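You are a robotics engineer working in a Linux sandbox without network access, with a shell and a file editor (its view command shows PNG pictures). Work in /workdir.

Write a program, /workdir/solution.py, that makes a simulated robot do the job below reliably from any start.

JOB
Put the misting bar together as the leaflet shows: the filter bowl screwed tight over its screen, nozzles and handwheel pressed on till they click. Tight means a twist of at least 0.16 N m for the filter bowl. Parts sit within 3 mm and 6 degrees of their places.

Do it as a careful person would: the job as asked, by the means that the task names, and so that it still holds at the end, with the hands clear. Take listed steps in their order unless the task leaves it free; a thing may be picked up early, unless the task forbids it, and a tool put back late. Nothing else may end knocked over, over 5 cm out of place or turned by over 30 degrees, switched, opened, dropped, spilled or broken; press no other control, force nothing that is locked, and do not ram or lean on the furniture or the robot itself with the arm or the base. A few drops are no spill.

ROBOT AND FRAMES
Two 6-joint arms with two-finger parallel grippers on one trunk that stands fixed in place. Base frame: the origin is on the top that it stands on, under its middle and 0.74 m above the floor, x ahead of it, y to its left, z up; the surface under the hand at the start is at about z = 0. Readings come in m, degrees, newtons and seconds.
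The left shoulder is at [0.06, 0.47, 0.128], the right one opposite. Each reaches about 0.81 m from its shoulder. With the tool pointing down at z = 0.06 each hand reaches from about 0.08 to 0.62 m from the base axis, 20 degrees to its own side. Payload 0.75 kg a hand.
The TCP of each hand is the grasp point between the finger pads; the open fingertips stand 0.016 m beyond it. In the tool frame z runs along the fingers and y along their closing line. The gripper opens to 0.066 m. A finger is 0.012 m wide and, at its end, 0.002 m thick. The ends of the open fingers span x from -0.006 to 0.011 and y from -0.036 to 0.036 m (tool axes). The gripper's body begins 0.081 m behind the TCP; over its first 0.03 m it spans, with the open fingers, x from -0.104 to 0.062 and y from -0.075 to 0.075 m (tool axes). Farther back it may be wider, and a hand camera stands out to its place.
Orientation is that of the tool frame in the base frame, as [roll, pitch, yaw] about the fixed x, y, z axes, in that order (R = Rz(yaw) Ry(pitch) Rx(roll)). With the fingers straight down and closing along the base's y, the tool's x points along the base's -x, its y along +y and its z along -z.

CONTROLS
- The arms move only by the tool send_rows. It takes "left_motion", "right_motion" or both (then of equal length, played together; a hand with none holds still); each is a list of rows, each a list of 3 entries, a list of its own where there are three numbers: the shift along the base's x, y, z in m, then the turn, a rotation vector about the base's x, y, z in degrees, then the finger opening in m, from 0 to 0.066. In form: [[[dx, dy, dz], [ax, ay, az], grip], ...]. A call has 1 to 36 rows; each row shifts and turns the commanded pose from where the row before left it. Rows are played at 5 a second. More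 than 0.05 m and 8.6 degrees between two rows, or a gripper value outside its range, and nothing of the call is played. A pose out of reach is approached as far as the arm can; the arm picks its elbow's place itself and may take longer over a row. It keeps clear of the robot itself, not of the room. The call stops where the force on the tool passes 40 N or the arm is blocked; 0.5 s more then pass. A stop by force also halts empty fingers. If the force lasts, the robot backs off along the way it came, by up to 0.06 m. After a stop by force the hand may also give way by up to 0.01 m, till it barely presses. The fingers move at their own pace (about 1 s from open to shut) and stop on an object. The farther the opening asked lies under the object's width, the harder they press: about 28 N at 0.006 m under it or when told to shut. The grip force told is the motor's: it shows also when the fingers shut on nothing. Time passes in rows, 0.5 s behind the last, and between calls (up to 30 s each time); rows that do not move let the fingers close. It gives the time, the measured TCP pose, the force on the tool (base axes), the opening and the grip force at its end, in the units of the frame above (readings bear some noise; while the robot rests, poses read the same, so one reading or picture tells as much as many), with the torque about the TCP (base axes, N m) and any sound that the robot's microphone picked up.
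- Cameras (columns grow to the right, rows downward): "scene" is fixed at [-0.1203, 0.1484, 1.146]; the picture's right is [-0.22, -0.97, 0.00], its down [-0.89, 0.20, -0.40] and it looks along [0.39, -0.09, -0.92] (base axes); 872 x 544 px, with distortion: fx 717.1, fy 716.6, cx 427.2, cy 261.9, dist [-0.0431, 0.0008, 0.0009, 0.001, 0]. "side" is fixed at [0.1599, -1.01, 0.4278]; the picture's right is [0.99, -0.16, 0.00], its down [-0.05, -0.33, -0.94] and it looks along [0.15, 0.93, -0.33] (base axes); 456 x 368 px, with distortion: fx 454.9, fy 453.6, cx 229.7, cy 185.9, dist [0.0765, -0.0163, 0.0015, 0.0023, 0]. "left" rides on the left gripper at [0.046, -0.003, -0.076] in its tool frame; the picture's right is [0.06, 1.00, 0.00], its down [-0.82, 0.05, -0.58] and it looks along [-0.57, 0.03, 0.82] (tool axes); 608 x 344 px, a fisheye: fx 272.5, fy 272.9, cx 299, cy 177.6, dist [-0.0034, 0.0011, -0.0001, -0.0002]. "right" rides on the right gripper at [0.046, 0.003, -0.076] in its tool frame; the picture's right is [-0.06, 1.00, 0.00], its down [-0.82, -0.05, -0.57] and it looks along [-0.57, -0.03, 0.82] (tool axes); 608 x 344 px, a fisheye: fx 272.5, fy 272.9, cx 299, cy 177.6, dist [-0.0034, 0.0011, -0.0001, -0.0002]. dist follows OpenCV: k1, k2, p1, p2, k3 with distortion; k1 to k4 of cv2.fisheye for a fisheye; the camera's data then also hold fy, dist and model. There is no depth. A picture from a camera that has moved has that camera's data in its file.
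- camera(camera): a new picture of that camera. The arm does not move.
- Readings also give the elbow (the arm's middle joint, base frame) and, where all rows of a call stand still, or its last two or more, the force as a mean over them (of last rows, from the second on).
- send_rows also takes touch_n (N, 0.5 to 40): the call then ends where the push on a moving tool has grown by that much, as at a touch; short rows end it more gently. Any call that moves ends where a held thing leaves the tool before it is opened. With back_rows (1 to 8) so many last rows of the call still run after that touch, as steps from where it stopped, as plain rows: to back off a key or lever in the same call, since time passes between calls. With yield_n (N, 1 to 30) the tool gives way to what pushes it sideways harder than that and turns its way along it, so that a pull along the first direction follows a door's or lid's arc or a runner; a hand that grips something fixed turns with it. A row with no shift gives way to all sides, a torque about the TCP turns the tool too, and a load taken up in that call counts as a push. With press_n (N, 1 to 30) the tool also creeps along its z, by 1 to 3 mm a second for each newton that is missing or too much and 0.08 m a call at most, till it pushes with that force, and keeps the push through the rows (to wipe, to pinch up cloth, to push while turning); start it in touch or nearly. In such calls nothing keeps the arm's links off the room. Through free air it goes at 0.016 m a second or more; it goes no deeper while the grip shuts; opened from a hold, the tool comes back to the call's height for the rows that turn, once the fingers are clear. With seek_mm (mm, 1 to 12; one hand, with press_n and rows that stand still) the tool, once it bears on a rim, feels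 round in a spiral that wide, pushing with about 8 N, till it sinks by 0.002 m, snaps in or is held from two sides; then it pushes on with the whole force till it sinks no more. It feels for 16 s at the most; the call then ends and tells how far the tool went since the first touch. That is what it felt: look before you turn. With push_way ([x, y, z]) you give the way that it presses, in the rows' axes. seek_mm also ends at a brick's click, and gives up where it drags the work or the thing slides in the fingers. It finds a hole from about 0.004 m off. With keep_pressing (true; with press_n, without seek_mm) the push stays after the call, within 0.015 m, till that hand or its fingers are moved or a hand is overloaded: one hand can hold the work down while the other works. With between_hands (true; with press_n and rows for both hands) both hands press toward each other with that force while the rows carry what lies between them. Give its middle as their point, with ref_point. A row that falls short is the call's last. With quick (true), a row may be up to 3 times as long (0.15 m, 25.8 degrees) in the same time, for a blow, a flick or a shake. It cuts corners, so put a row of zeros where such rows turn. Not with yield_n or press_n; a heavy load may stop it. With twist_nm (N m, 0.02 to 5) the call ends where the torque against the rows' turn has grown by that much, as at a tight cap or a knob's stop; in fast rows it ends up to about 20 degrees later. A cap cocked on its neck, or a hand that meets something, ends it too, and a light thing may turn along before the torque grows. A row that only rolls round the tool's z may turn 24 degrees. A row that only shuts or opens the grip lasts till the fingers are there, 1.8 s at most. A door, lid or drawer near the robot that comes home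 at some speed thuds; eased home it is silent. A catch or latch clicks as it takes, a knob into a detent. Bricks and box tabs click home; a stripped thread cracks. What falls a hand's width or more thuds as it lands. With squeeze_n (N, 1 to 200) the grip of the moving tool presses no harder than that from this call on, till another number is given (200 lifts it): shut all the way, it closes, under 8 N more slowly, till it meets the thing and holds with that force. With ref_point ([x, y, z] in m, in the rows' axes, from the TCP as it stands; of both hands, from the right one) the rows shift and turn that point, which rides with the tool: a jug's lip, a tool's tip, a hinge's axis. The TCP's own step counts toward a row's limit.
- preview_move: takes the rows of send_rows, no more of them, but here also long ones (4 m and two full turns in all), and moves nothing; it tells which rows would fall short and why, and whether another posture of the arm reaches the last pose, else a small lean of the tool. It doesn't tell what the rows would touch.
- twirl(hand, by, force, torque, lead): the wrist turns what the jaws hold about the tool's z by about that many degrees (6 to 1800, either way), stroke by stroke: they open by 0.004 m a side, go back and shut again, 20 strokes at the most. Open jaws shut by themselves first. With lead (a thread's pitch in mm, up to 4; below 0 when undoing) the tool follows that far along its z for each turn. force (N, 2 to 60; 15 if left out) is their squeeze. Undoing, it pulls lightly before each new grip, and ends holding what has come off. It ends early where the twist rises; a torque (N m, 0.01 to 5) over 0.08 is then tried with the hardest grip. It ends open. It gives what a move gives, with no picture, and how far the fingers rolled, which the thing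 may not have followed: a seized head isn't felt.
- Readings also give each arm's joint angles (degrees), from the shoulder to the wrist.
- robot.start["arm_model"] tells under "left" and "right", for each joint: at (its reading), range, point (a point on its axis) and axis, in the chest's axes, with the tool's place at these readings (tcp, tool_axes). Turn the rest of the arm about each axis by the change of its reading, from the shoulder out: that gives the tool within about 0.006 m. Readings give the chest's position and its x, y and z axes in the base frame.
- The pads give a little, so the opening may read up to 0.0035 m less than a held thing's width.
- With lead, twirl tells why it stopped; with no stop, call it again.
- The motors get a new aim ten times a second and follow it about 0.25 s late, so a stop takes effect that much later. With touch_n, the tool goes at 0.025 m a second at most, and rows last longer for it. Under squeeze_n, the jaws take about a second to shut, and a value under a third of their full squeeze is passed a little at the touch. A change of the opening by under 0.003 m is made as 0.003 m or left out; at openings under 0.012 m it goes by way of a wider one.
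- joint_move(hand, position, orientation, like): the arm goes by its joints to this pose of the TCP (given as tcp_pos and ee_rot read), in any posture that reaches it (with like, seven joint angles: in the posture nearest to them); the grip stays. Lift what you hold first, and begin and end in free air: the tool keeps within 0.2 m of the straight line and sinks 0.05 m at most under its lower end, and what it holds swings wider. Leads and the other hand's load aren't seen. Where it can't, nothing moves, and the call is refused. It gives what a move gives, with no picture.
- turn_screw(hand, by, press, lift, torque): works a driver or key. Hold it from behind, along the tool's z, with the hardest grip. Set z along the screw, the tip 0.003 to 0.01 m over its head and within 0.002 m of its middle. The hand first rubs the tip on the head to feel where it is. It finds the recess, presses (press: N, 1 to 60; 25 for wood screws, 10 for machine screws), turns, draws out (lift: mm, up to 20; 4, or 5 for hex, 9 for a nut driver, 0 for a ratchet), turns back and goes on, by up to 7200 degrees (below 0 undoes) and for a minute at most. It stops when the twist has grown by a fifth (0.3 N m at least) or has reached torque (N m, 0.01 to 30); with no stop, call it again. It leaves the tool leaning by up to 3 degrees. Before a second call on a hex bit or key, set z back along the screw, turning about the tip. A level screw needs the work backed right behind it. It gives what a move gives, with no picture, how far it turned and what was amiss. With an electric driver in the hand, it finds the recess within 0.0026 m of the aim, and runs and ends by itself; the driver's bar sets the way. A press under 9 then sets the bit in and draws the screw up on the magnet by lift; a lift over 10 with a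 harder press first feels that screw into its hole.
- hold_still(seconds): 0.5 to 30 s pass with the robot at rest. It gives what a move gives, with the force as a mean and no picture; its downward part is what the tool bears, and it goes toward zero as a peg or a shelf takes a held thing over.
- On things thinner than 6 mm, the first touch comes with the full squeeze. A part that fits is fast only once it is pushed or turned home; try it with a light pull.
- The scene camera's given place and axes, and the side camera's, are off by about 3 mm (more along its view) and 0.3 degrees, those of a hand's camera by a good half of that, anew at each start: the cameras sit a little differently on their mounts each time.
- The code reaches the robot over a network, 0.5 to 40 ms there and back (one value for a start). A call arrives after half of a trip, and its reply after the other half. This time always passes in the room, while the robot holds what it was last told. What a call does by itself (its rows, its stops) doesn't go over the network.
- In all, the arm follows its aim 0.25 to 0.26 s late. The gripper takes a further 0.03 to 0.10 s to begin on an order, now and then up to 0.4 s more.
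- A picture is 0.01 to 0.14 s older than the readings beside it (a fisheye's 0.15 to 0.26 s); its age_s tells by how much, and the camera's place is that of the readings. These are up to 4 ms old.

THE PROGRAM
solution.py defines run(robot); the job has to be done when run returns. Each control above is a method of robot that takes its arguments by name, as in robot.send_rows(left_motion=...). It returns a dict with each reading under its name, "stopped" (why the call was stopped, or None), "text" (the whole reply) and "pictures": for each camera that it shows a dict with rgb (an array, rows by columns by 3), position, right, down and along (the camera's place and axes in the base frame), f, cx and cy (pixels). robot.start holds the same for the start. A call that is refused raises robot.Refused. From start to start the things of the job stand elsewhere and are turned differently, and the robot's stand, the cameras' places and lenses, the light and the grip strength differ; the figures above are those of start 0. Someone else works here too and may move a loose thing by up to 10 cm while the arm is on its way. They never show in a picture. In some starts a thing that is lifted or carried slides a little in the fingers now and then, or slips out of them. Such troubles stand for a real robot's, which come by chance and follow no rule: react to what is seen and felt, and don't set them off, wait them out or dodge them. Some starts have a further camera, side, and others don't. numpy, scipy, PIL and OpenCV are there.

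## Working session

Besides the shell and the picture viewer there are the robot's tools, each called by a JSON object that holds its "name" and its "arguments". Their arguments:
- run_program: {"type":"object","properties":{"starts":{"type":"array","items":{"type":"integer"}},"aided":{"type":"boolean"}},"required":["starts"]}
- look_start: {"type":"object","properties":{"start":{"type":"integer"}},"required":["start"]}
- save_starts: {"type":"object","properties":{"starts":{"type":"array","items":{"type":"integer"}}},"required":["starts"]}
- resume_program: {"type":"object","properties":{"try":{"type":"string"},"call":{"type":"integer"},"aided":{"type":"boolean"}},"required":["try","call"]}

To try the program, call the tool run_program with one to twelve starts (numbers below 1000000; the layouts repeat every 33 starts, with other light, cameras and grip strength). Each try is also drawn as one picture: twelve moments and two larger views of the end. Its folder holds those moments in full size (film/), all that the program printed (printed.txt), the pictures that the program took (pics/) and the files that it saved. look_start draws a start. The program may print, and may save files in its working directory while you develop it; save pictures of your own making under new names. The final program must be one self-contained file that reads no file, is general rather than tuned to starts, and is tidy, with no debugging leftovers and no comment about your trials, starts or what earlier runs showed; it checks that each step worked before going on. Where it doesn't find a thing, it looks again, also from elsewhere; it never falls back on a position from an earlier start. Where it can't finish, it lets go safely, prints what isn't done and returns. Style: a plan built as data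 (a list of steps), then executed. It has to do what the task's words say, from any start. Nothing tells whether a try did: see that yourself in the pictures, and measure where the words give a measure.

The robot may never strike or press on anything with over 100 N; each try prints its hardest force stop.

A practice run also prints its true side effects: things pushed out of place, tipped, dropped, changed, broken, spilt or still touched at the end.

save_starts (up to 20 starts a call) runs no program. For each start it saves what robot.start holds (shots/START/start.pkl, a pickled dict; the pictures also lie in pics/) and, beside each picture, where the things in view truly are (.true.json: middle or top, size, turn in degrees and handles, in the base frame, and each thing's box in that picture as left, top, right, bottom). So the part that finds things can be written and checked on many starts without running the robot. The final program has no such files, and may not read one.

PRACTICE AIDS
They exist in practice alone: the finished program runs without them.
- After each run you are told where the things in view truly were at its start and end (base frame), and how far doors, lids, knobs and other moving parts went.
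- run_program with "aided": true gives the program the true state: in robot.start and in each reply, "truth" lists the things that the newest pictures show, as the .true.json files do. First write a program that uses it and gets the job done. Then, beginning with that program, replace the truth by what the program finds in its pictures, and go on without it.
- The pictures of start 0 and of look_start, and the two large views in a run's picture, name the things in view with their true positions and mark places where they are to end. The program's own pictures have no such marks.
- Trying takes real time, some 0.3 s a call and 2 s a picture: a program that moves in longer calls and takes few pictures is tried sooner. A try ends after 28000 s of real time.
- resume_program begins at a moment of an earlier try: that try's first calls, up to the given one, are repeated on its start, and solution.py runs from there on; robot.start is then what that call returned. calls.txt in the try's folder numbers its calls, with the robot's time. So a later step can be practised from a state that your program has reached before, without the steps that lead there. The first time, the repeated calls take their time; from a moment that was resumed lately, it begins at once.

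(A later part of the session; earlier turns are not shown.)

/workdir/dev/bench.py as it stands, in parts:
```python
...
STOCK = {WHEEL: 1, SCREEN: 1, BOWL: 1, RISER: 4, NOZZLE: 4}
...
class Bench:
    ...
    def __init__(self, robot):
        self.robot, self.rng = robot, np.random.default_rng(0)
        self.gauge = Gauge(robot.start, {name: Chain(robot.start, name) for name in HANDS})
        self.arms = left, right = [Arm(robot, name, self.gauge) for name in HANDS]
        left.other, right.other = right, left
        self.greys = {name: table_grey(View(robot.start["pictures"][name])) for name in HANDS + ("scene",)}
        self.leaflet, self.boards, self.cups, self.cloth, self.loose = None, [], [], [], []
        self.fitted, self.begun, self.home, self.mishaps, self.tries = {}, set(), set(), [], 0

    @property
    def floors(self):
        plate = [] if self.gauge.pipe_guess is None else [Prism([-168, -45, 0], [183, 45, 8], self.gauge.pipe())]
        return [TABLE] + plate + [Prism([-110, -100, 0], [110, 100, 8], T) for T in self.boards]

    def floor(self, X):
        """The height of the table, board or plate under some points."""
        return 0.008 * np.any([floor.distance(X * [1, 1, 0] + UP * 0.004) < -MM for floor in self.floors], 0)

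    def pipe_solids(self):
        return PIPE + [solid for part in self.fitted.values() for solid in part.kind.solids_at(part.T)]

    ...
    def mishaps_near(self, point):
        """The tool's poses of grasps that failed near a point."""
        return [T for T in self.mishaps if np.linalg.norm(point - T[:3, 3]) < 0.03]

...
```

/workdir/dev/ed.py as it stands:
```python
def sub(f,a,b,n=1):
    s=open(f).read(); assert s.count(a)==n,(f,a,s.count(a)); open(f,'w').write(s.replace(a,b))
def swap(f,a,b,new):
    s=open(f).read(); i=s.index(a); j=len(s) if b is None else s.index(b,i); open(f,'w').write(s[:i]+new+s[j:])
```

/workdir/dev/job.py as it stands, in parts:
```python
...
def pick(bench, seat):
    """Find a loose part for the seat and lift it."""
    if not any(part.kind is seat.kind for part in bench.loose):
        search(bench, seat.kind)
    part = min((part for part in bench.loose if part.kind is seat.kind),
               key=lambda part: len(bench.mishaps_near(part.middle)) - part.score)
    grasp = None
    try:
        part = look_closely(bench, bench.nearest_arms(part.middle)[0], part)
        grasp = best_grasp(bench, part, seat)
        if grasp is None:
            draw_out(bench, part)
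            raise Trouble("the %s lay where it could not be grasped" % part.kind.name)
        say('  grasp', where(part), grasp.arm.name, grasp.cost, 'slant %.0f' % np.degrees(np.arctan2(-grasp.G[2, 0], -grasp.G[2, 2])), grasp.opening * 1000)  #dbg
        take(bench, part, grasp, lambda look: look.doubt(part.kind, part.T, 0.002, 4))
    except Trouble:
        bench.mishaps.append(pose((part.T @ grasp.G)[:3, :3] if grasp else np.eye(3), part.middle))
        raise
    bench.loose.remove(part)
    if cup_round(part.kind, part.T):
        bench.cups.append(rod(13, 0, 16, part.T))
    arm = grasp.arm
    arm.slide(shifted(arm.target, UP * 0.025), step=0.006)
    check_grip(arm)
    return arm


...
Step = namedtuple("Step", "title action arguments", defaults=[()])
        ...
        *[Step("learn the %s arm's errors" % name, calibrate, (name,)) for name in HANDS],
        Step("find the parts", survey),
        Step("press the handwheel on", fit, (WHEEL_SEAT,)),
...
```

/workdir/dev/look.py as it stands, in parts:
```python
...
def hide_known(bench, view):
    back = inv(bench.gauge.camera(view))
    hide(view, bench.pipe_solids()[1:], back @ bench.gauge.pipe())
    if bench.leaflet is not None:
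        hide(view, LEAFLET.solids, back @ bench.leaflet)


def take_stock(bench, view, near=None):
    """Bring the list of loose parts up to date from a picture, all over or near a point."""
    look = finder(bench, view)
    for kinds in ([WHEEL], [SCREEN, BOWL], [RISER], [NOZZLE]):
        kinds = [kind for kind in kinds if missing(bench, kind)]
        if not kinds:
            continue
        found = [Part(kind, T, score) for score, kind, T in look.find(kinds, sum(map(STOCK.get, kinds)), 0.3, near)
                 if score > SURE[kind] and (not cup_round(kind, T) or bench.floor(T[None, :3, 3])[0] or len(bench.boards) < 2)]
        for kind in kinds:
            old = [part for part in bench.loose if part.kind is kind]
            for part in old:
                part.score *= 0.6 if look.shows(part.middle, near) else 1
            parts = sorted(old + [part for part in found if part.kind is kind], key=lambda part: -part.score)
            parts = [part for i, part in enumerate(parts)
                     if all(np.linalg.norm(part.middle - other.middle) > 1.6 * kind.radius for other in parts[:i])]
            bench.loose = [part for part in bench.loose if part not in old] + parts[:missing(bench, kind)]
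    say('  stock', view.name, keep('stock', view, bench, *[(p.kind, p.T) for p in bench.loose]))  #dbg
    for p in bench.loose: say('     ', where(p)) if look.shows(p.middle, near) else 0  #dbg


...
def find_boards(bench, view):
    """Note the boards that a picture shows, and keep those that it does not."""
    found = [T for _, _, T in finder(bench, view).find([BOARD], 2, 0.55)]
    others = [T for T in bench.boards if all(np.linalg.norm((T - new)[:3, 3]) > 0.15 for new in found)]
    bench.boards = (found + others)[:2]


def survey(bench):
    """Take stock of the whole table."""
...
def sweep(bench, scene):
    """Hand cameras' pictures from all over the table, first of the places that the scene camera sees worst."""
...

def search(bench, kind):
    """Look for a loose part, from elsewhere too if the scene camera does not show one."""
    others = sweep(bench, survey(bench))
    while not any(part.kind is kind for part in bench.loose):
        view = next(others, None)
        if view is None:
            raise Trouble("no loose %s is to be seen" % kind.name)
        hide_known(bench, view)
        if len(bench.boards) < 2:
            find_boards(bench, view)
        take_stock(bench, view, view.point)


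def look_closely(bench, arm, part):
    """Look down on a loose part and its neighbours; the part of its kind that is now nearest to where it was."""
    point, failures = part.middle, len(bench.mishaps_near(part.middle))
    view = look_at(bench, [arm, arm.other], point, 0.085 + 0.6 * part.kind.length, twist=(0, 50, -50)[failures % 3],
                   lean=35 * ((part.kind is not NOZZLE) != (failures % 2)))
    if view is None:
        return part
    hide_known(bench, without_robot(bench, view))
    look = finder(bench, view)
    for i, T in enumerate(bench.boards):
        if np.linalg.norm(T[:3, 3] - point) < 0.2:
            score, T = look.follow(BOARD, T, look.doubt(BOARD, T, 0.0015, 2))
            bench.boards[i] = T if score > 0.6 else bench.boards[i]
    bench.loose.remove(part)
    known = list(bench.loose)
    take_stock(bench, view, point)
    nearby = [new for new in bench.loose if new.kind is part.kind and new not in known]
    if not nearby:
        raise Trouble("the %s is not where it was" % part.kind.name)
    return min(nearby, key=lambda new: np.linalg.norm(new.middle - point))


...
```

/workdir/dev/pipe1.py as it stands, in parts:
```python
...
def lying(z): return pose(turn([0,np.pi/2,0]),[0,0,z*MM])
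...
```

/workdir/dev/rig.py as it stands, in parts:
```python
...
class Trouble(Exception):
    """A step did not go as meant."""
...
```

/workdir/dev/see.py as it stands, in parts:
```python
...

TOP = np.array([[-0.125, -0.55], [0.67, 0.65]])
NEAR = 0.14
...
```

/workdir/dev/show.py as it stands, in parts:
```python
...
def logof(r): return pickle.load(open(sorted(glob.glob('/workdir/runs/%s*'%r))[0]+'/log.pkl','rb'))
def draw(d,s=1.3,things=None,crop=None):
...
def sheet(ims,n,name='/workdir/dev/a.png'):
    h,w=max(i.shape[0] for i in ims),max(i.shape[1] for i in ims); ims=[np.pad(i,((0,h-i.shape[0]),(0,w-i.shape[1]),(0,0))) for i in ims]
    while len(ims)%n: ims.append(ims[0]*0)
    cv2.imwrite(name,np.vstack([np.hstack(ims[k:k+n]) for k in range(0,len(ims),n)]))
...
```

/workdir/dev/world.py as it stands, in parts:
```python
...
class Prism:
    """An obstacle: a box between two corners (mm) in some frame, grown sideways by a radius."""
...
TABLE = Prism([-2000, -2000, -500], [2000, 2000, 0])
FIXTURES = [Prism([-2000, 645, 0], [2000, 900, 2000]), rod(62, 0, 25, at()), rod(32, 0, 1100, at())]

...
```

```bash
cd /workdir/dev && grep -n "STEP\|TROUBLE\|stock\|riser \[" ../runs/024_start43/out.txt | sed -n 1,110p | cut -c1-140
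```

```text
1:   0 STEP look over the table 0 (real 0 s)
3:  14   stock scene #1
7:  14       riser [ 299.9 -173.5   13.2] tilt 76 head -169 sc 0.59
12:  14 STEP learn the left arm's errors 0 (real 76 s)
19:  56 STEP learn the right arm's errors 0 (real 107 s)
26:  83 STEP find the parts 0 (real 130 s)
28:  87   stock scene #13
32:  87       riser [ 296.6 -173.8   10.8] tilt 81 head -172 sc 0.58
37:  87 STEP press the handwheel on 0 (real 153 s)
38: 102   stock left #14
61: 153 STEP put the screen into the filter head 0 (real 214 s)
62: 158   stock left #21
88: 208 STEP put the bowl over the screen 0 (real 275 s)
89: 212   stock left #32
108: 251 STEP screw the bowl tight 0 (real 321 s)
125: 368 STEP push riser 1 into its socket 0 (real 445 s)
126: 379   stock right #45
128: 379   grasp riser [ 429.3 -288.4   53.7] tilt 0 head 58 sc 0.82 right 0.28 slant -0 29.6
129: 391     pre riser [ 431.  -288.3   53.9] tilt 0 head 91 sc 0.82 0.57 [1.69 0.14 0.15] #46
149: 431 STEP push riser 2 into its socket 0 (real 519 s)
150: 439   stock right #52
151: 439       riser [ 431.7 -235.6   52.8] tilt 0 head -36 sc 0.78
153: 439   grasp riser [ 431.7 -235.6   52.8] tilt 0 head -36 sc 0.78 right 0.27 slant -0 29.6
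154: 448     pre riser [ 431.3 -235.9   52.8] tilt 0 head -62 sc 0.78 0.68 [-0.42 -0.3  -0.01] #53
174: 486 STEP push riser 3 into its socket 0 (real 579 s)
176: 492   stock scene #60
177: 492       riser [ 296.3 -173.8   11.1] tilt 98 head 7 sc 0.60
182: 505   stock right #61
184: 505 TROUBLE the riser is not where it was
185: 505 STEP push riser 3 into its socket 1 (real 608 s)
187: 516   stock scene #63
188: 516       riser [ 294.9 -174.4   11.3] tilt 105 head 11 sc 0.58
193: 530   stock right #64
194: 530 TROUBLE the riser is not where it was
195: 530 STEP push riser 3 into its socket 2 (real 635 s)
197: 539   stock scene #66
198: 539       riser [ 297.6 -173.9   11.1] tilt 81 head -172 sc 0.59
203: 554   stock right #67
204: 554 TROUBLE the riser is not where it was
205: 554 STEP push riser 3 into its socket 3 (real 666 s)
207: 566   stock scene #69
208: 566       riser [ 297.5 -174.    11.1] tilt 81 head -172 sc 0.59
209: 566       riser [370.5 204.9  13.9] tilt 96 head 10 sc 0.57
214: 579   stock left #70
215: 579 TROUBLE the riser is not where it was
216: 579 STEP push riser 3 into its socket 4 (real 698 s)
218: 592   stock scene #72
219: 592       riser [ 296.6 -175.    12.9] tilt 100 head 8 sc 0.59
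220: 592       riser [370.8 204.6  14.2] tilt 99 head 13 sc 0.55
225: 606   stock left #73
226: 606 TROUBLE the riser is not where it was
227: 606 STEP push riser 3 into its socket 5 (real 723 s)
229: 611   stock scene #75
230: 611       riser [ 295.8 -175.5   13.8] tilt 100 head 8 sc 0.60
231: 611       riser [373.  204.8  13.9] tilt 99 head 13 sc 0.56
236: 625   stock left #76
237: 625 TROUBLE the riser is not where it was
238: 625 STEP push riser 3 into its socket 6 (real 745 s)
240: 632   stock scene #78
241: 632       riser [ 296.3 -175.1   12.8] tilt 100 head 8 sc 0.60
242: 632       riser [370.5 204.9  13.8] tilt 97 head 12 sc 0.56
247: 644   stock right #79
249: 644 TROUBLE the riser is not where it was
250: 644 STEP push riser 3 into its socket 7 (real 767 s)
252: 652   stock scene #81
253: 652       riser [ 297.  -174.5   11.7] tilt 99 head 7 sc 0.59
254: 652       riser [370.5 204.9  13.8] tilt 97 head 12 sc 0.34
259: 664   stock left #82
260: 664 TROUBLE the riser is not where it was
261: 664 STEP let go 0 (real 788 s)
```

```bash
cd /workdir/dev && python3 show.py 024_start43 60,45,52,61
```

```text
(no output)
```

View /workdir/dev/a.png

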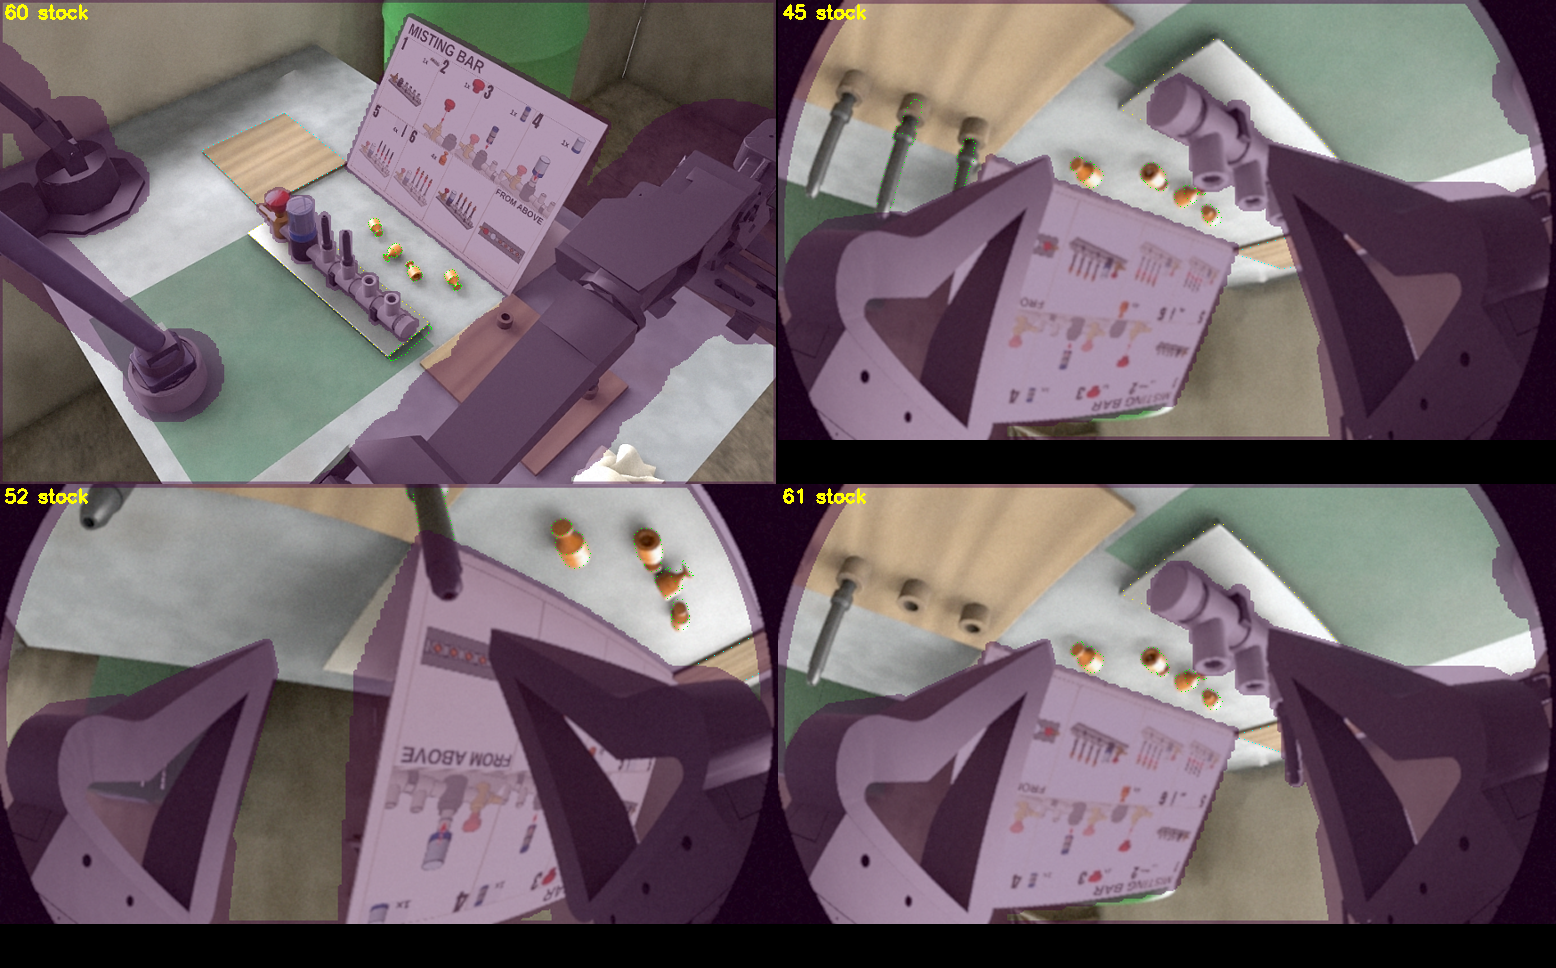

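```bash
cd /workdir/dev && cat > e.py <<'E'
from ed import *
sub('world.py','Prism([-2000, 645, 0]','Prism([-2000, 600, 0]')
sub('see.py','TOP = np.array([[-0.125, -0.55], [0.67, 0.65]])','TOP = np.array([[-0.125, -0.6], [0.71, 0.65]])')
sub('bench.py','''self.leaflet, self.boards, self.cups, self.cloth, self.loose = None, [], [], [], []''','''self.leaflet, self.boards, self.cups, self.cloth, self.loose, self.phantoms = None, [], [], [], [], []''')
sub('look.py','''        for kind in kinds:
            old = [part''','''        if near is None:
            found = [part for part in found if not any(part.matches(phantom) for phantom in bench.phantoms)]
        for kind in kinds:
            old = [part''')
sub('look.py','''            parts = [part for i, part in enumerate(parts)
                     if all(np.linalg.norm(part.middle - other.middle) > 1.6 * kind.radius for other in parts[:i])]
''','''            parts = [part for i, part in enumerate(parts) if not any(map(part.matches, parts[:i]))]
''')
sub('kinds.py','''    @property
    def upright(self):
        return self.T[2, 2] > 0.9
''','''    def matches(self, other):
        return other.kind is self.kind and np.linalg.norm(self.middle - other.middle) < 1.6 * self.kind.radius
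''')
swap('look.py','def search(bench, kind):','def look_closely','''def search(bench, wanted):
    """Look for so many loose parts of each kind, from elsewhere too if the scene camera does not show them all."""
    others = sweep(bench, survey(bench))
    while any(len(bench.lying(kind)) < count for kind, count in wanted.items()):
        view = next(others, None)
        if view is None:
            bench.phantoms.clear()
            return
        hide_known(bench, view)
        if len(bench.boards) < 2:
            find_boards(bench, view)
        take_stock(bench, view, view.point)


''')
sub('look.py','''    nearby = [new for new in bench.loose if new.kind is part.kind and new not in known]
    if not nearby:
''','''    nearby = [new for new in bench.lying(part.kind) if new not in known]
    if not any(map(part.matches, nearby)):
        bench.phantoms.append(part)
    if not nearby:
''')
sub('look.py','old = [part for part in bench.loose if part.kind is kind]','old = bench.lying(kind)')
sub('bench.py','''    def pipe_solids(self):''','''    def lying(self, kind):
        return [part for part in self.loose if part.kind is kind]

    def pipe_solids(self):''')
sub('job.py','''    if not any(part.kind is seat.kind for part in bench.loose):
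        search(bench, seat.kind)
    part = min((part for part in bench.loose if part.kind is seat.kind),
               key=lambda part: len(bench.mishaps_near(part.middle)) - part.score)
''','''    if not bench.lying(seat.kind):
        search(bench, {seat.kind: 1})
    if not bench.lying(seat.kind):
        raise Trouble("no loose %s is to be seen" % seat.kind.name)
    part = min(bench.lying(seat.kind), key=lambda part: len(bench.mishaps_near(part.middle)) - part.score)
''')
sub('job.py','Step("find the parts", survey)','Step("find the parts", search, (STOCK,))')
E
python3 e.py; grep -n "upright" *.py | grep -v "^t_\|about_upright" | head; sed -n '/STEP put the bowl/,/STEP screw/p' ../runs/024_start44/out.txt | grep -v "nozzle \[\|riser \[" | cut -c1-170
```

```text
e.py:15:    def upright(self):
 200 STEP put the bowl over the screen 0 (real 283 s)
 204   stock left #30
 204       r bowl [384.9 355.9  40.1] tilt 1 head 29 sc 0.73
 204   grasp r bowl [384.9 355.9  40.1] tilt 1 head 29 sc 0.73 left 0.39 slant 0 59.0
 210     pre r bowl [383.4 355.7  40.4] tilt 0 head 144 sc 0.73 0.47 [-1.56 -0.25  0.22] #31
 210 TROUBLE the filter bowl is not where it was
 210 STEP put the bowl over the screen 1 (real 294 s)
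 213     pipe scene 0.82 370 [-0.02  0.    0.06 -0.3   0.05  0.01] #32
 213   stock scene #33
 213       r bowl [381.2 356.   39.5] tilt 0 head -167 sc 0.80
 222   stock left #34
 222       r bowl [383.6 355.   39.7] tilt 0 head -145 sc 0.57
 222   grasp r bowl [383.6 355.   39.7] tilt 0 head -145 sc 0.57 left 0.48 slant -0 59.0
 226     pre r bowl [383.8 355.3  39.9] tilt 0 head -145 sc 0.57 0.44 [0.19 0.34 0.21] #35
 232     at grasp miss [-1.08  0.74  0.34] F [0.43 0.01 0.64] open 59.1 0.0
 234     shut miss [-0.86  0.63  0.17] F [0.63 0.19 1.17] open 40.8 17.6
 234     ref 0.6 [ 0.04 -0.1  -0.    0.12 -0.13 -0.65] #36
 236   seating left 0.34
 245     held 499 0.37 0.58 [-7.15  3.47 10.2 ] SLID #37
 245     pipe left 0.69 121 [-0.01  0.01  0.1  -0.19 -0.35  0.21] #38
 247     held 499 0.57 0.61 [-7.58  3.39  9.38]  #39
 247     pipe left 0.58 92 [-0.02  0.04  0.02 -0.39  0.24 -0.21] #40
 250     lined up miss [-0.55  0.18 -0.51] F [-0.24 -0.42  0.41] open 40.8 17.3
 251       push 0 h 7.44 side [-0.11 -0.7 ] [-0.2 -1.1  1.3] open 40.8
 252       push 0 h 4.06 side [-0.32 -0.57] [0.6 0.  0. ] open 40.8
 253       push 0 h 0.72 side [-0.15 -0.3 ] [ 0.3 -1.   0.1] open 40.8
 255       push 0 h -3.08 side [-0.   -0.33] [ 0.5 -1.1 -0.3] open 40.8
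 256       push 0 h -6.09 side [ 0.49 -1.24] [0.1 0.1 1.3] open 40.8
 258     lift 3 miss [ 0.33 -1.33  0.33] F [-0.16  0.41 -1.18] open 40.8 17.8
 259     lift 6 miss [-0.05 -0.85 -0.96] F [-0.06  0.04 -1.36] open 40.8 17.7
 260     lift 9 miss [-0.48 -0.38 -1.99] F [-0.07 -0.35 -1.32] open 40.8 18.1
 261     lift 12 miss [-0.57 -0.   -0.97] F [ 0.14 -0.16 -1.41] open 40.8 17.6
 264   set down r bowl [140.   60.   31.5] tilt 0 head 0 sc 1.00
 271     held 499 0.58 0.64 [-7.79  3.53  9.37]  #41
 283 TROUBLE the filter bowl does not go onto its seat
 283 STEP put the bowl over the screen 2 (real 373 s)
 289     pipe scene 0.81 370 [-0.01  0.02 -0.04  0.19  0.12 -0.1 ] #42
 289   stock scene #43
 289       r bowl [139.6  58.2  31.5] tilt 0 head -18 sc 0.67
 300     pipe left 0.69 329 [-0.01  0.   -0.05  0.09  0.24  0.42] #44
 300     seat the filter bowl 0.06 [ 0.94  0.27 -0.    0.1  -0.16  0.62] #45
 300     seat the filter bowl 0.05 [-1.   -0.09 -0.   -0.18  0.15  8.37] #46
 304     pipe left 0.68 492 [ 0.02  0.01  0.19 -0.48 -0.07 -0.03] #47
 304     seat the filter bowl 0.1 [-1.07  0.38 -0.   -0.04  0.26  8.09] #48
 304     seat the filter bowl 0.1 [-0.6   0.25 -0.   -0.05  0.01  8.95] #49
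 311     pipe left 0.61 365 [-0.1  -0.08 -0.09  1.6  -0.31  0.68] #50
 311     seat the filter bowl 0.1 [ 1.01 -0.9   0.   -0.19 -0.26 -3.52] #51
 311     seat the filter bowl 0.09 [ 0.65 -0.01 -0.   -0.04 -0.46  7.31] #52
 316   stock left #53
 316       r bowl [141.2  60.4  32.2] tilt 0 head -70 sc 0.69
 316   grasp r bowl [141.2  60.4  32.2] tilt 0 head -70 sc 0.69 left 0.39 slant 0 59.0
 326     pre r bowl [140.3  60.4  32.9] tilt 0 head -118 sc 0.69 0.46 [-0.81  0.07  0.68] #54
 326 TROUBLE the filter bowl is not where it was
 326 STEP put the bowl over the screen 3 (real 415 s)
 332     pipe scene 0.81 370 [-0.01  0.04 -0.   -0.6   0.01 -0.08] #55
 332   stock scene #56
 332       r bowl [139.8  58.3  31.5] tilt 0 head -5 sc 0.67
 343     pipe left 0.69 327 [-0.05 -0.02 -0.04 -0.37  0.18  0.41] #57
 343     seat the filter bowl 0.13 [-2.11 -1.83  0.   -0.67  0.53 -4.17] #58
 343     seat the filter bowl 0.06 [ 0.55  0.34 -0.    0.21 -0.11  8.01] #59
 347     pipe left 0.68 497 [ 0.04  0.03  0.14 -0.56  0.    0.12] #60
 347     seat the filter bowl 0.11 [-0.77  0.29 -0.   -0.02  0.28  7.88] #61
 347     seat the filter bowl 0.11 [-0.6  -1.27 -0.   -0.39  0.04  8.9 ] #62
 354     pipe left 0.61 364 [-0.07 -0.02 -0.05  0.91 -0.3   0.41] #63
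 354     seat the filter bowl 0.12 [ 0.74 -1.17 -0.   -0.18 -0.32 -4.03] #64
 354     seat the filter bowl 0.12 [-0.06 -0.31  0.    0.37 -0.69 12.6 ] #65
 360   stock left #66
 360 TROUBLE the filter bowl is not where it was
 360 STEP put the bowl over the screen 4 (real 454 s)
 370     pipe scene 0.81 370 [-0.01  0.03  0.01 -0.39 -0.05 -0.08] #67
 370   stock scene #68
 370       r bowl [140.   58.5  31.5] tilt 0 head -18 sc 0.68
 382     pipe left 0.69 323 [-0.03  0.01 -0.06 -0.35 -0.04  0.3 ] #69
 382     seat the filter bowl 0.07 [ 0.3  -0.61  0.   -0.24 -0.09 -4.06] #70
 382     seat the filter bowl 0.06 [ 0.7  -0.   -0.    0.16 -0.08  7.59] #71
 387     pipe left 0.68 496 [ 0.02  0.02  0.11 -0.36 -0.09 -0.1 ] #72
 387     seat the filter bowl 0.1 [-1.03 -0.01 -0.   -0.04  0.27  7.48] #73
 387     seat the filter bowl 0.11 [-0.8  -0.62 -0.   -0.2   0.03  8.35] #74
 394     pipe left 0.6 364 [-0.03  0.04  0.03  0.59  0.12  0.16] #75
 394     seat the filter bowl 0.1 [ 1.07 -1.    0.   -0.24 -0.35 -4.17] #76
 394     seat the filter bowl 0.13 [ 0.9   0.59  0.    0.26 -0.5  13.41] #77
 396   stock left #78
 396       r bowl [141.4  59.9  32.2] tilt 0 head 167 sc 0.75
 396   grasp r bowl [141.4  59.9  32.2] tilt 0 head 167 sc 0.75 left 0.5 slant 0 59.0
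 405     pre r bowl [140.1  59.7  33.2] tilt 0 head -157 sc 0.75 0.39 [-1.32 -0.22  1.06] #79
 412     at grasp miss [0.4  0.5  0.21] F [-0.02 -0.29  0.54] open 58.8 0.1
 414     shut miss [-0.    0.42 -0.87] F [ 0.34 -0.19  1.19] open 41.0 18.1
 414     ref 0.5 [-0.11 -0.06  0.   -0.15 -0.1   0.61] #80
 416   seating left 0.36
 425     held 583 0.64 0.7 [-0.51  0.43 -0.11]  #81
 425     pipe left 0.71 179 [ 0.02  0.02 -0.11 -0.36 -0.32 -0.41] #82
 429     lined up miss [-0.04 -0.21 -1.64] F [ 0.07 -0.05  0.89] open 40.7 17.2
 430       push 0 h 6.14 side [-0.04 -0.62] [-0.4  0.1 -0.2] open 40.7
 431       push 0 h 2.14 side [-0.32 -0.43] [-0.3  0.1  0.7] open 40.7
 432       push 0 h -0.1 side [-0.39  1.09] [-1.1  1.3  5.7] open 40.7
 433       push 0.3 h -0.08 side [-0.39  1.04] [-1.   3.2  8.6] open 40.7
 439     pipe left 0.55 410 [ 0.03  0.04 -0.08 -0.63  0.04 -0.17] #83
 439     seat the filter bowl 0.55 [ 0.48 -0.46  0.   -0.64  0.03  2.45] #84
 439 STEP screw the bowl tight 0 (real 535 s)
```

```bash
cd /workdir/dev && python3 show.py 024_start44 31,36,37,39,54,66 && cat marks.py
```

```text
from see import *


def thin_edges(view):
    """The picture's edges, one pixel wide, and the direction across each pixel's strongest change of colour."""
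    gx, gy = slopes(view, 0.8)
    channel = (gx * gx + gy * gy).argmax(2)[..., None]
    gx, gy = (np.take_along_axis(g, channel, 2)[..., 0] for g in (gx, gy))
    return cv2.Canny(np.int16(gx * 1000), np.int16(gy * 1000), 60, 120, L2gradient=True) > 0, np.arctan2(gy, gx)


def pivoted(slides):
    """Poses in the tool's frame that turn about the pads' middle and shift along them; a row is (turn, x, z)."""
    T = np.tile(np.eye(4), (len(slides), 1, 1))
    T[:, :3, :3] = spin([0, 1, 0], slides[:, 0])
    T[:, :3, 3] = PAD - T[:, :3, :3] @ PAD + np.insert(slides[:, 1:], 1, 0, axis=1)
    return T


class Marks:
    """The edges of a held part, at the pose T in the hand, as they showed right after the grasp. Later pictures tell
    by them whether it has slid between the pads."""

    SPREAD = np.array([np.radians(10), 4 * MM, 4 * MM])

    def __init__(self, view, mount, kind, T):
        self.mount, self.T, self.slide = mount, T, np.zeros((1, 3))
        seen = inv(mount) @ T
        eye = inv(seen)[:3, 3]
        P, D = kind.solids[0].edges(eye, 0.3 * MM)
        visible = kind.solids[0].hit(eye, unit(P - eye))[0] > np.linalg.norm(P - eye, axis=1) - MM
        X, ahead = apply(seen, P[visible]), apply(seen, (P + D * 1e-4)[visible])
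        uv = view.project(X)
        along = unit(view.project(ahead) - uv)
        edges, across = thin_edges(view)
        pixels, across = np.argwhere(edges)[:, ::-1], across[edges]
        apart = np.linalg.norm(pixels[:, None] - uv, axis=2) + 5 * np.abs(np.c_[np.cos(across), np.sin(across)] @ along.T)
        near = apart.min(1) < 4.5
        depth = np.linalg.norm(X[apart[near].argmin(1)], axis=1, keepdims=True)
        self.points = apply(mount, view.rays(pixels[near]) * depth)
        self.bins = np.round(across[near] / np.pi * 8).astype(int) % 8
        self.weights = 0.3 + np.abs(np.sin(across[near]))

    def follow(self, view):
        """The part's pose as a picture shows it, or None if the marks are neither where they were nor elsewhere."""
        if len(self.points) < 40:
            return self.T
        edges, across = thin_edges(view)
        maps = [cv2.distanceTransform(np.uint8(~edges | (np.abs(np.sin(across - k * np.pi / 8)) > 0.4)), cv2.DIST_L2, 5)
                for k in range(8)]
        maps = np.vstack(np.pad(maps, ((0, 0), (1, 1), (1, 1)), constant_values=99))

        def agreement(Z, blur, skip=1):
            T = inv(self.mount) @ pivoted(Z * self.SPREAD)
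            uv = view.project(np.einsum("nij,kj->nki", T[:, :3, :3], self.points[::skip]) + T[:, None, :3, 3])
            uv = np.clip(uv + 1, 0, [view.w + 1, view.h + 1]) + np.outer(self.bins[::skip], [0, view.h + 2])
            fits = np.exp(-0.5 * (sample(maps, uv) / blur) ** 2)
            return fits @ self.weights[::skip] / self.weights[::skip].sum() - 0.008 * (Z ** 2).sum(1)

        rng, skip = np.random.default_rng(0), 1 + len(self.points) // 120
        Z = rng.standard_normal((6000, 3)) * 1.2
        for blur, step in ((4, 0.25), (3, 0.15), (2, 0.08), (1.5, 0.05), (1.2, 0.03), (1.2, 0.015)):
            best = Z[np.argsort(-agreement(Z, blur, skip))[:40]]
            strides = best[rng.integers(40, size=800)] - best[rng.integers(40, size=800)]
            Z = np.vstack([best, np.repeat(best, 20, 0) + 0.4 * strides + rng.standard_normal((800, 3)) * step])
        still, scores = agreement(self.slide, 1.2)[0], agreement(Z, 1.2)
        self.told = (len(self.points), still, scores.max(), Z[scores.argmax()] * self.SPREAD * [57.3, 1e3, 1e3])  #dbg
        if scores.max() > max(still + 0.15, 0.42):
            self.slide = Z[[scores.argmax()]]
        elif still < 0.25:
            return None
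        return pivoted(self.slide * self.SPREAD)[0] @ self.T
```

View /workdir/dev/a.png

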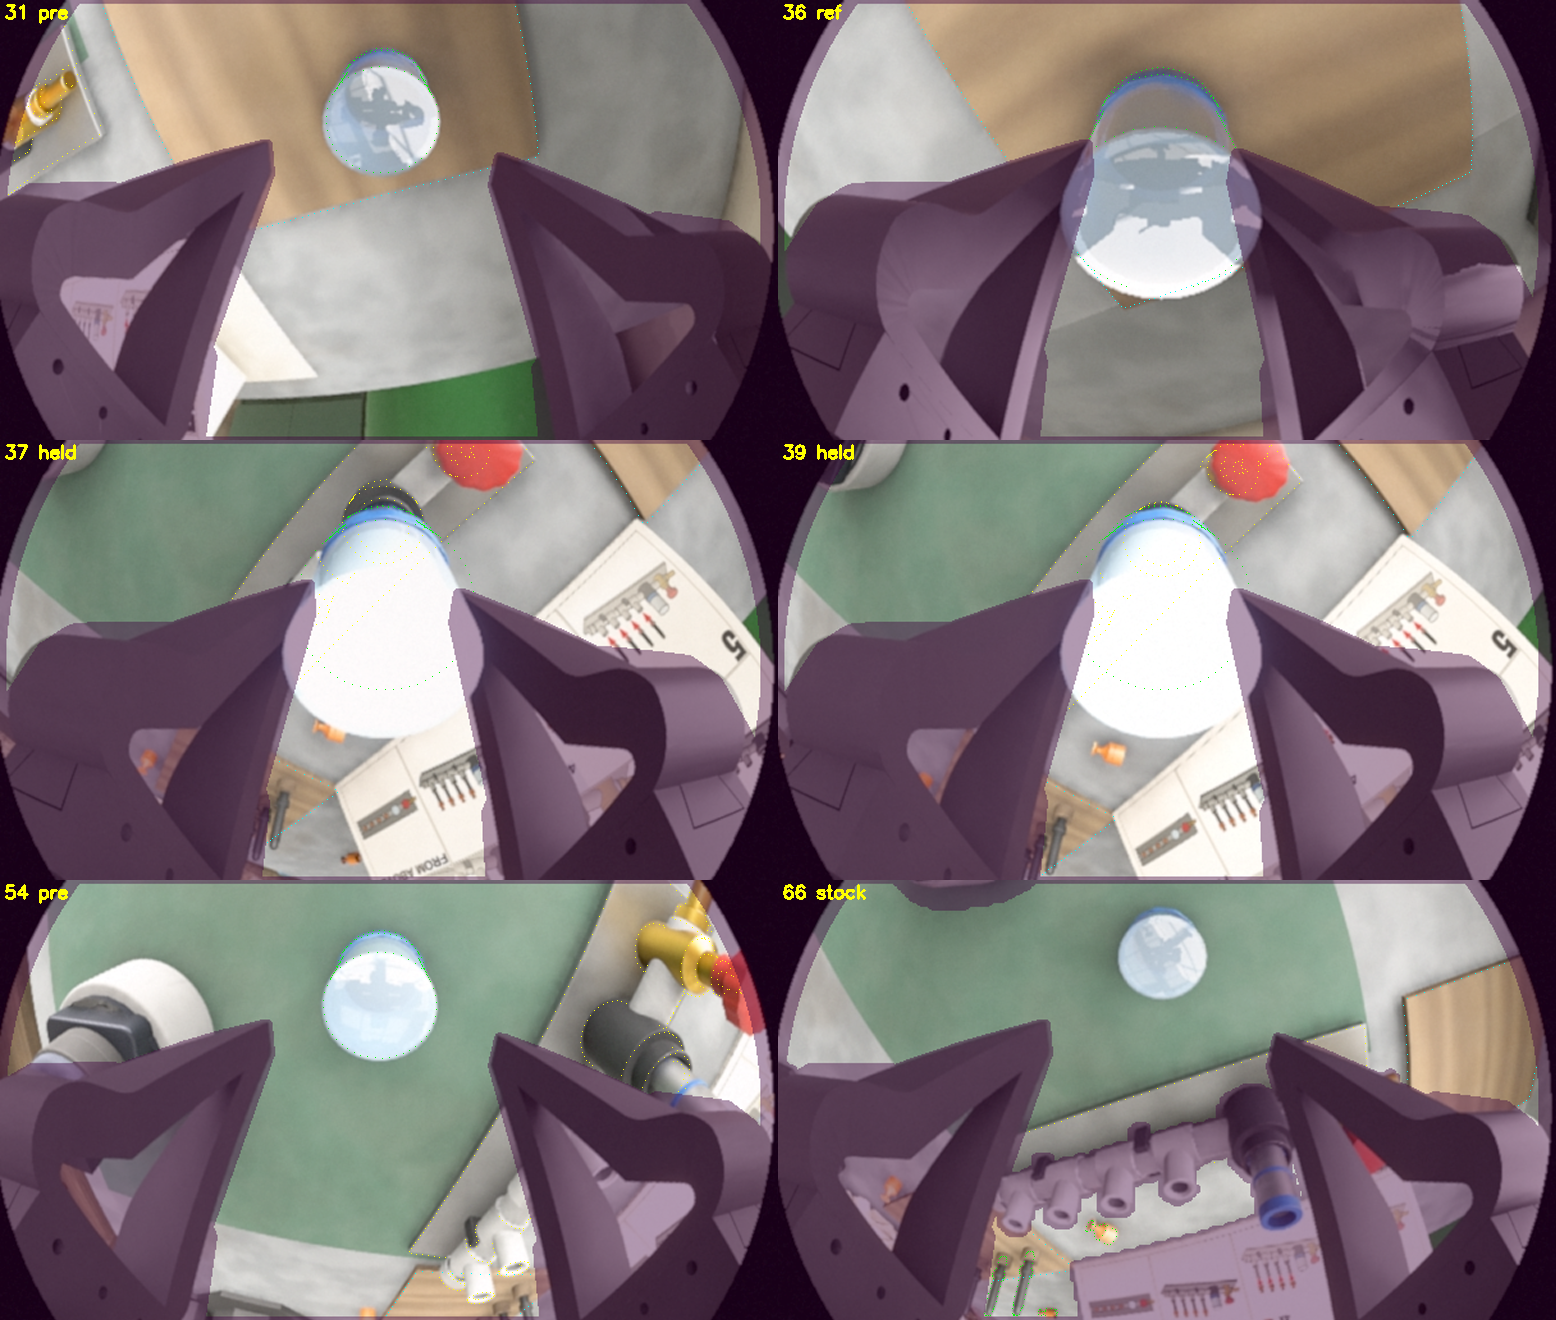

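```bash
cd /workdir/dev && cat > t_pre.py <<'E'
import re,glob,collections,numpy as np,sys
S=collections.defaultdict(list)
for f in sorted(sum((glob.glob('../runs/%s_*/out.txt'%r) for r in sys.argv[1:]),[])):
    for l in open(f):
        m=re.search(r'pre +(.{5,6}) \[(.*?)\] tilt (\d+) head \S+ sc (\S+) (\S+) \[(.*?)\] (#\d+)',l)
        if m: S[m[1]].append((float(m[5]),np.linalg.norm(np.fromstring(m[6],sep=' ')),f.split('/')[2],m[7],m[3]))
for k,v in S.items():
    v.sort(); print(k,len(v),'median',v[len(v)//2][0])
    print('   ',' | '.join('%.2f %.0fmm %s%s t%s'%(a,b,c[:3]+'_'+c[9:],d,e) for a,b,c,d,e in v if a<0.52))
E
python3 t_pre.py 022 023 024
```

```text
dwheel 25 median 0.67
    0.02 2mm 022_34#15 t4
screen 22 median 0.61
    0.51 1mm 024_48#22 t0
r bowl 28 median 0.6
    0.00 1mm 022_45#31 t0 | 0.09 2mm 022_40#43 t98 | 0.39 2mm 024_44#79 t0 | 0.44 0mm 024_44#35 t0 | 0.46 1mm 024_44#54 t0 | 0.47 2mm 024_44#31 t0 | 0.51 1mm 022_45#35 t0
riser 86 median 0.7
    0.35 4mm 022_45#62 t0 | 0.40 2mm 022_45#73 t0 | 0.40 8mm 022_45#282 t104 | 0.41 3mm 022_45#283 t107 | 0.49 3mm 024_51#64 t1
nozzle 95 median 0.8
    0.00 0mm 024_54#90 t88 | 0.33 1mm 024_45#88 t87 | 0.34 0mm 024_45#92 t90 | 0.37 1mm 024_45#106 t89 | 0.43 1mm 024_46#92 t89 | 0.45 2mm 022_38#95 t91 | 0.45 4mm 022_38#99 t87 | 0.49 1mm 022_37#85 t86
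```

```bash
cd /workdir/dev && cat > t_v.py <<'E'
from show import *
ims=[]
crop=int(sys.argv[1])
for a in sys.argv[2:]:
    r,ii=a.split('#'); L=logof(r[:3]+'_start'+r[4:])
    for i in map(int,ii.split(',')):
        im=draw(L[i],2.5 if crop else 1.28 if L[i]['name']!='scene' else .89,crop=crop); cv2.putText(im,'%s#%d %s'%(r,i,L[i]['tag']),(4,18),0,.6,(0,255,255),2); ims.append(im)
sheet(ims,min(len(ims),1560//(2*crop) if crop else 2))
E
python3 t_v.py 190 024_54#90 024_45#88,92,106 024_46#92 022_38#95,99 022_45#62,73,282 024_51#64 022_37#85
```

```text
(no output)
```

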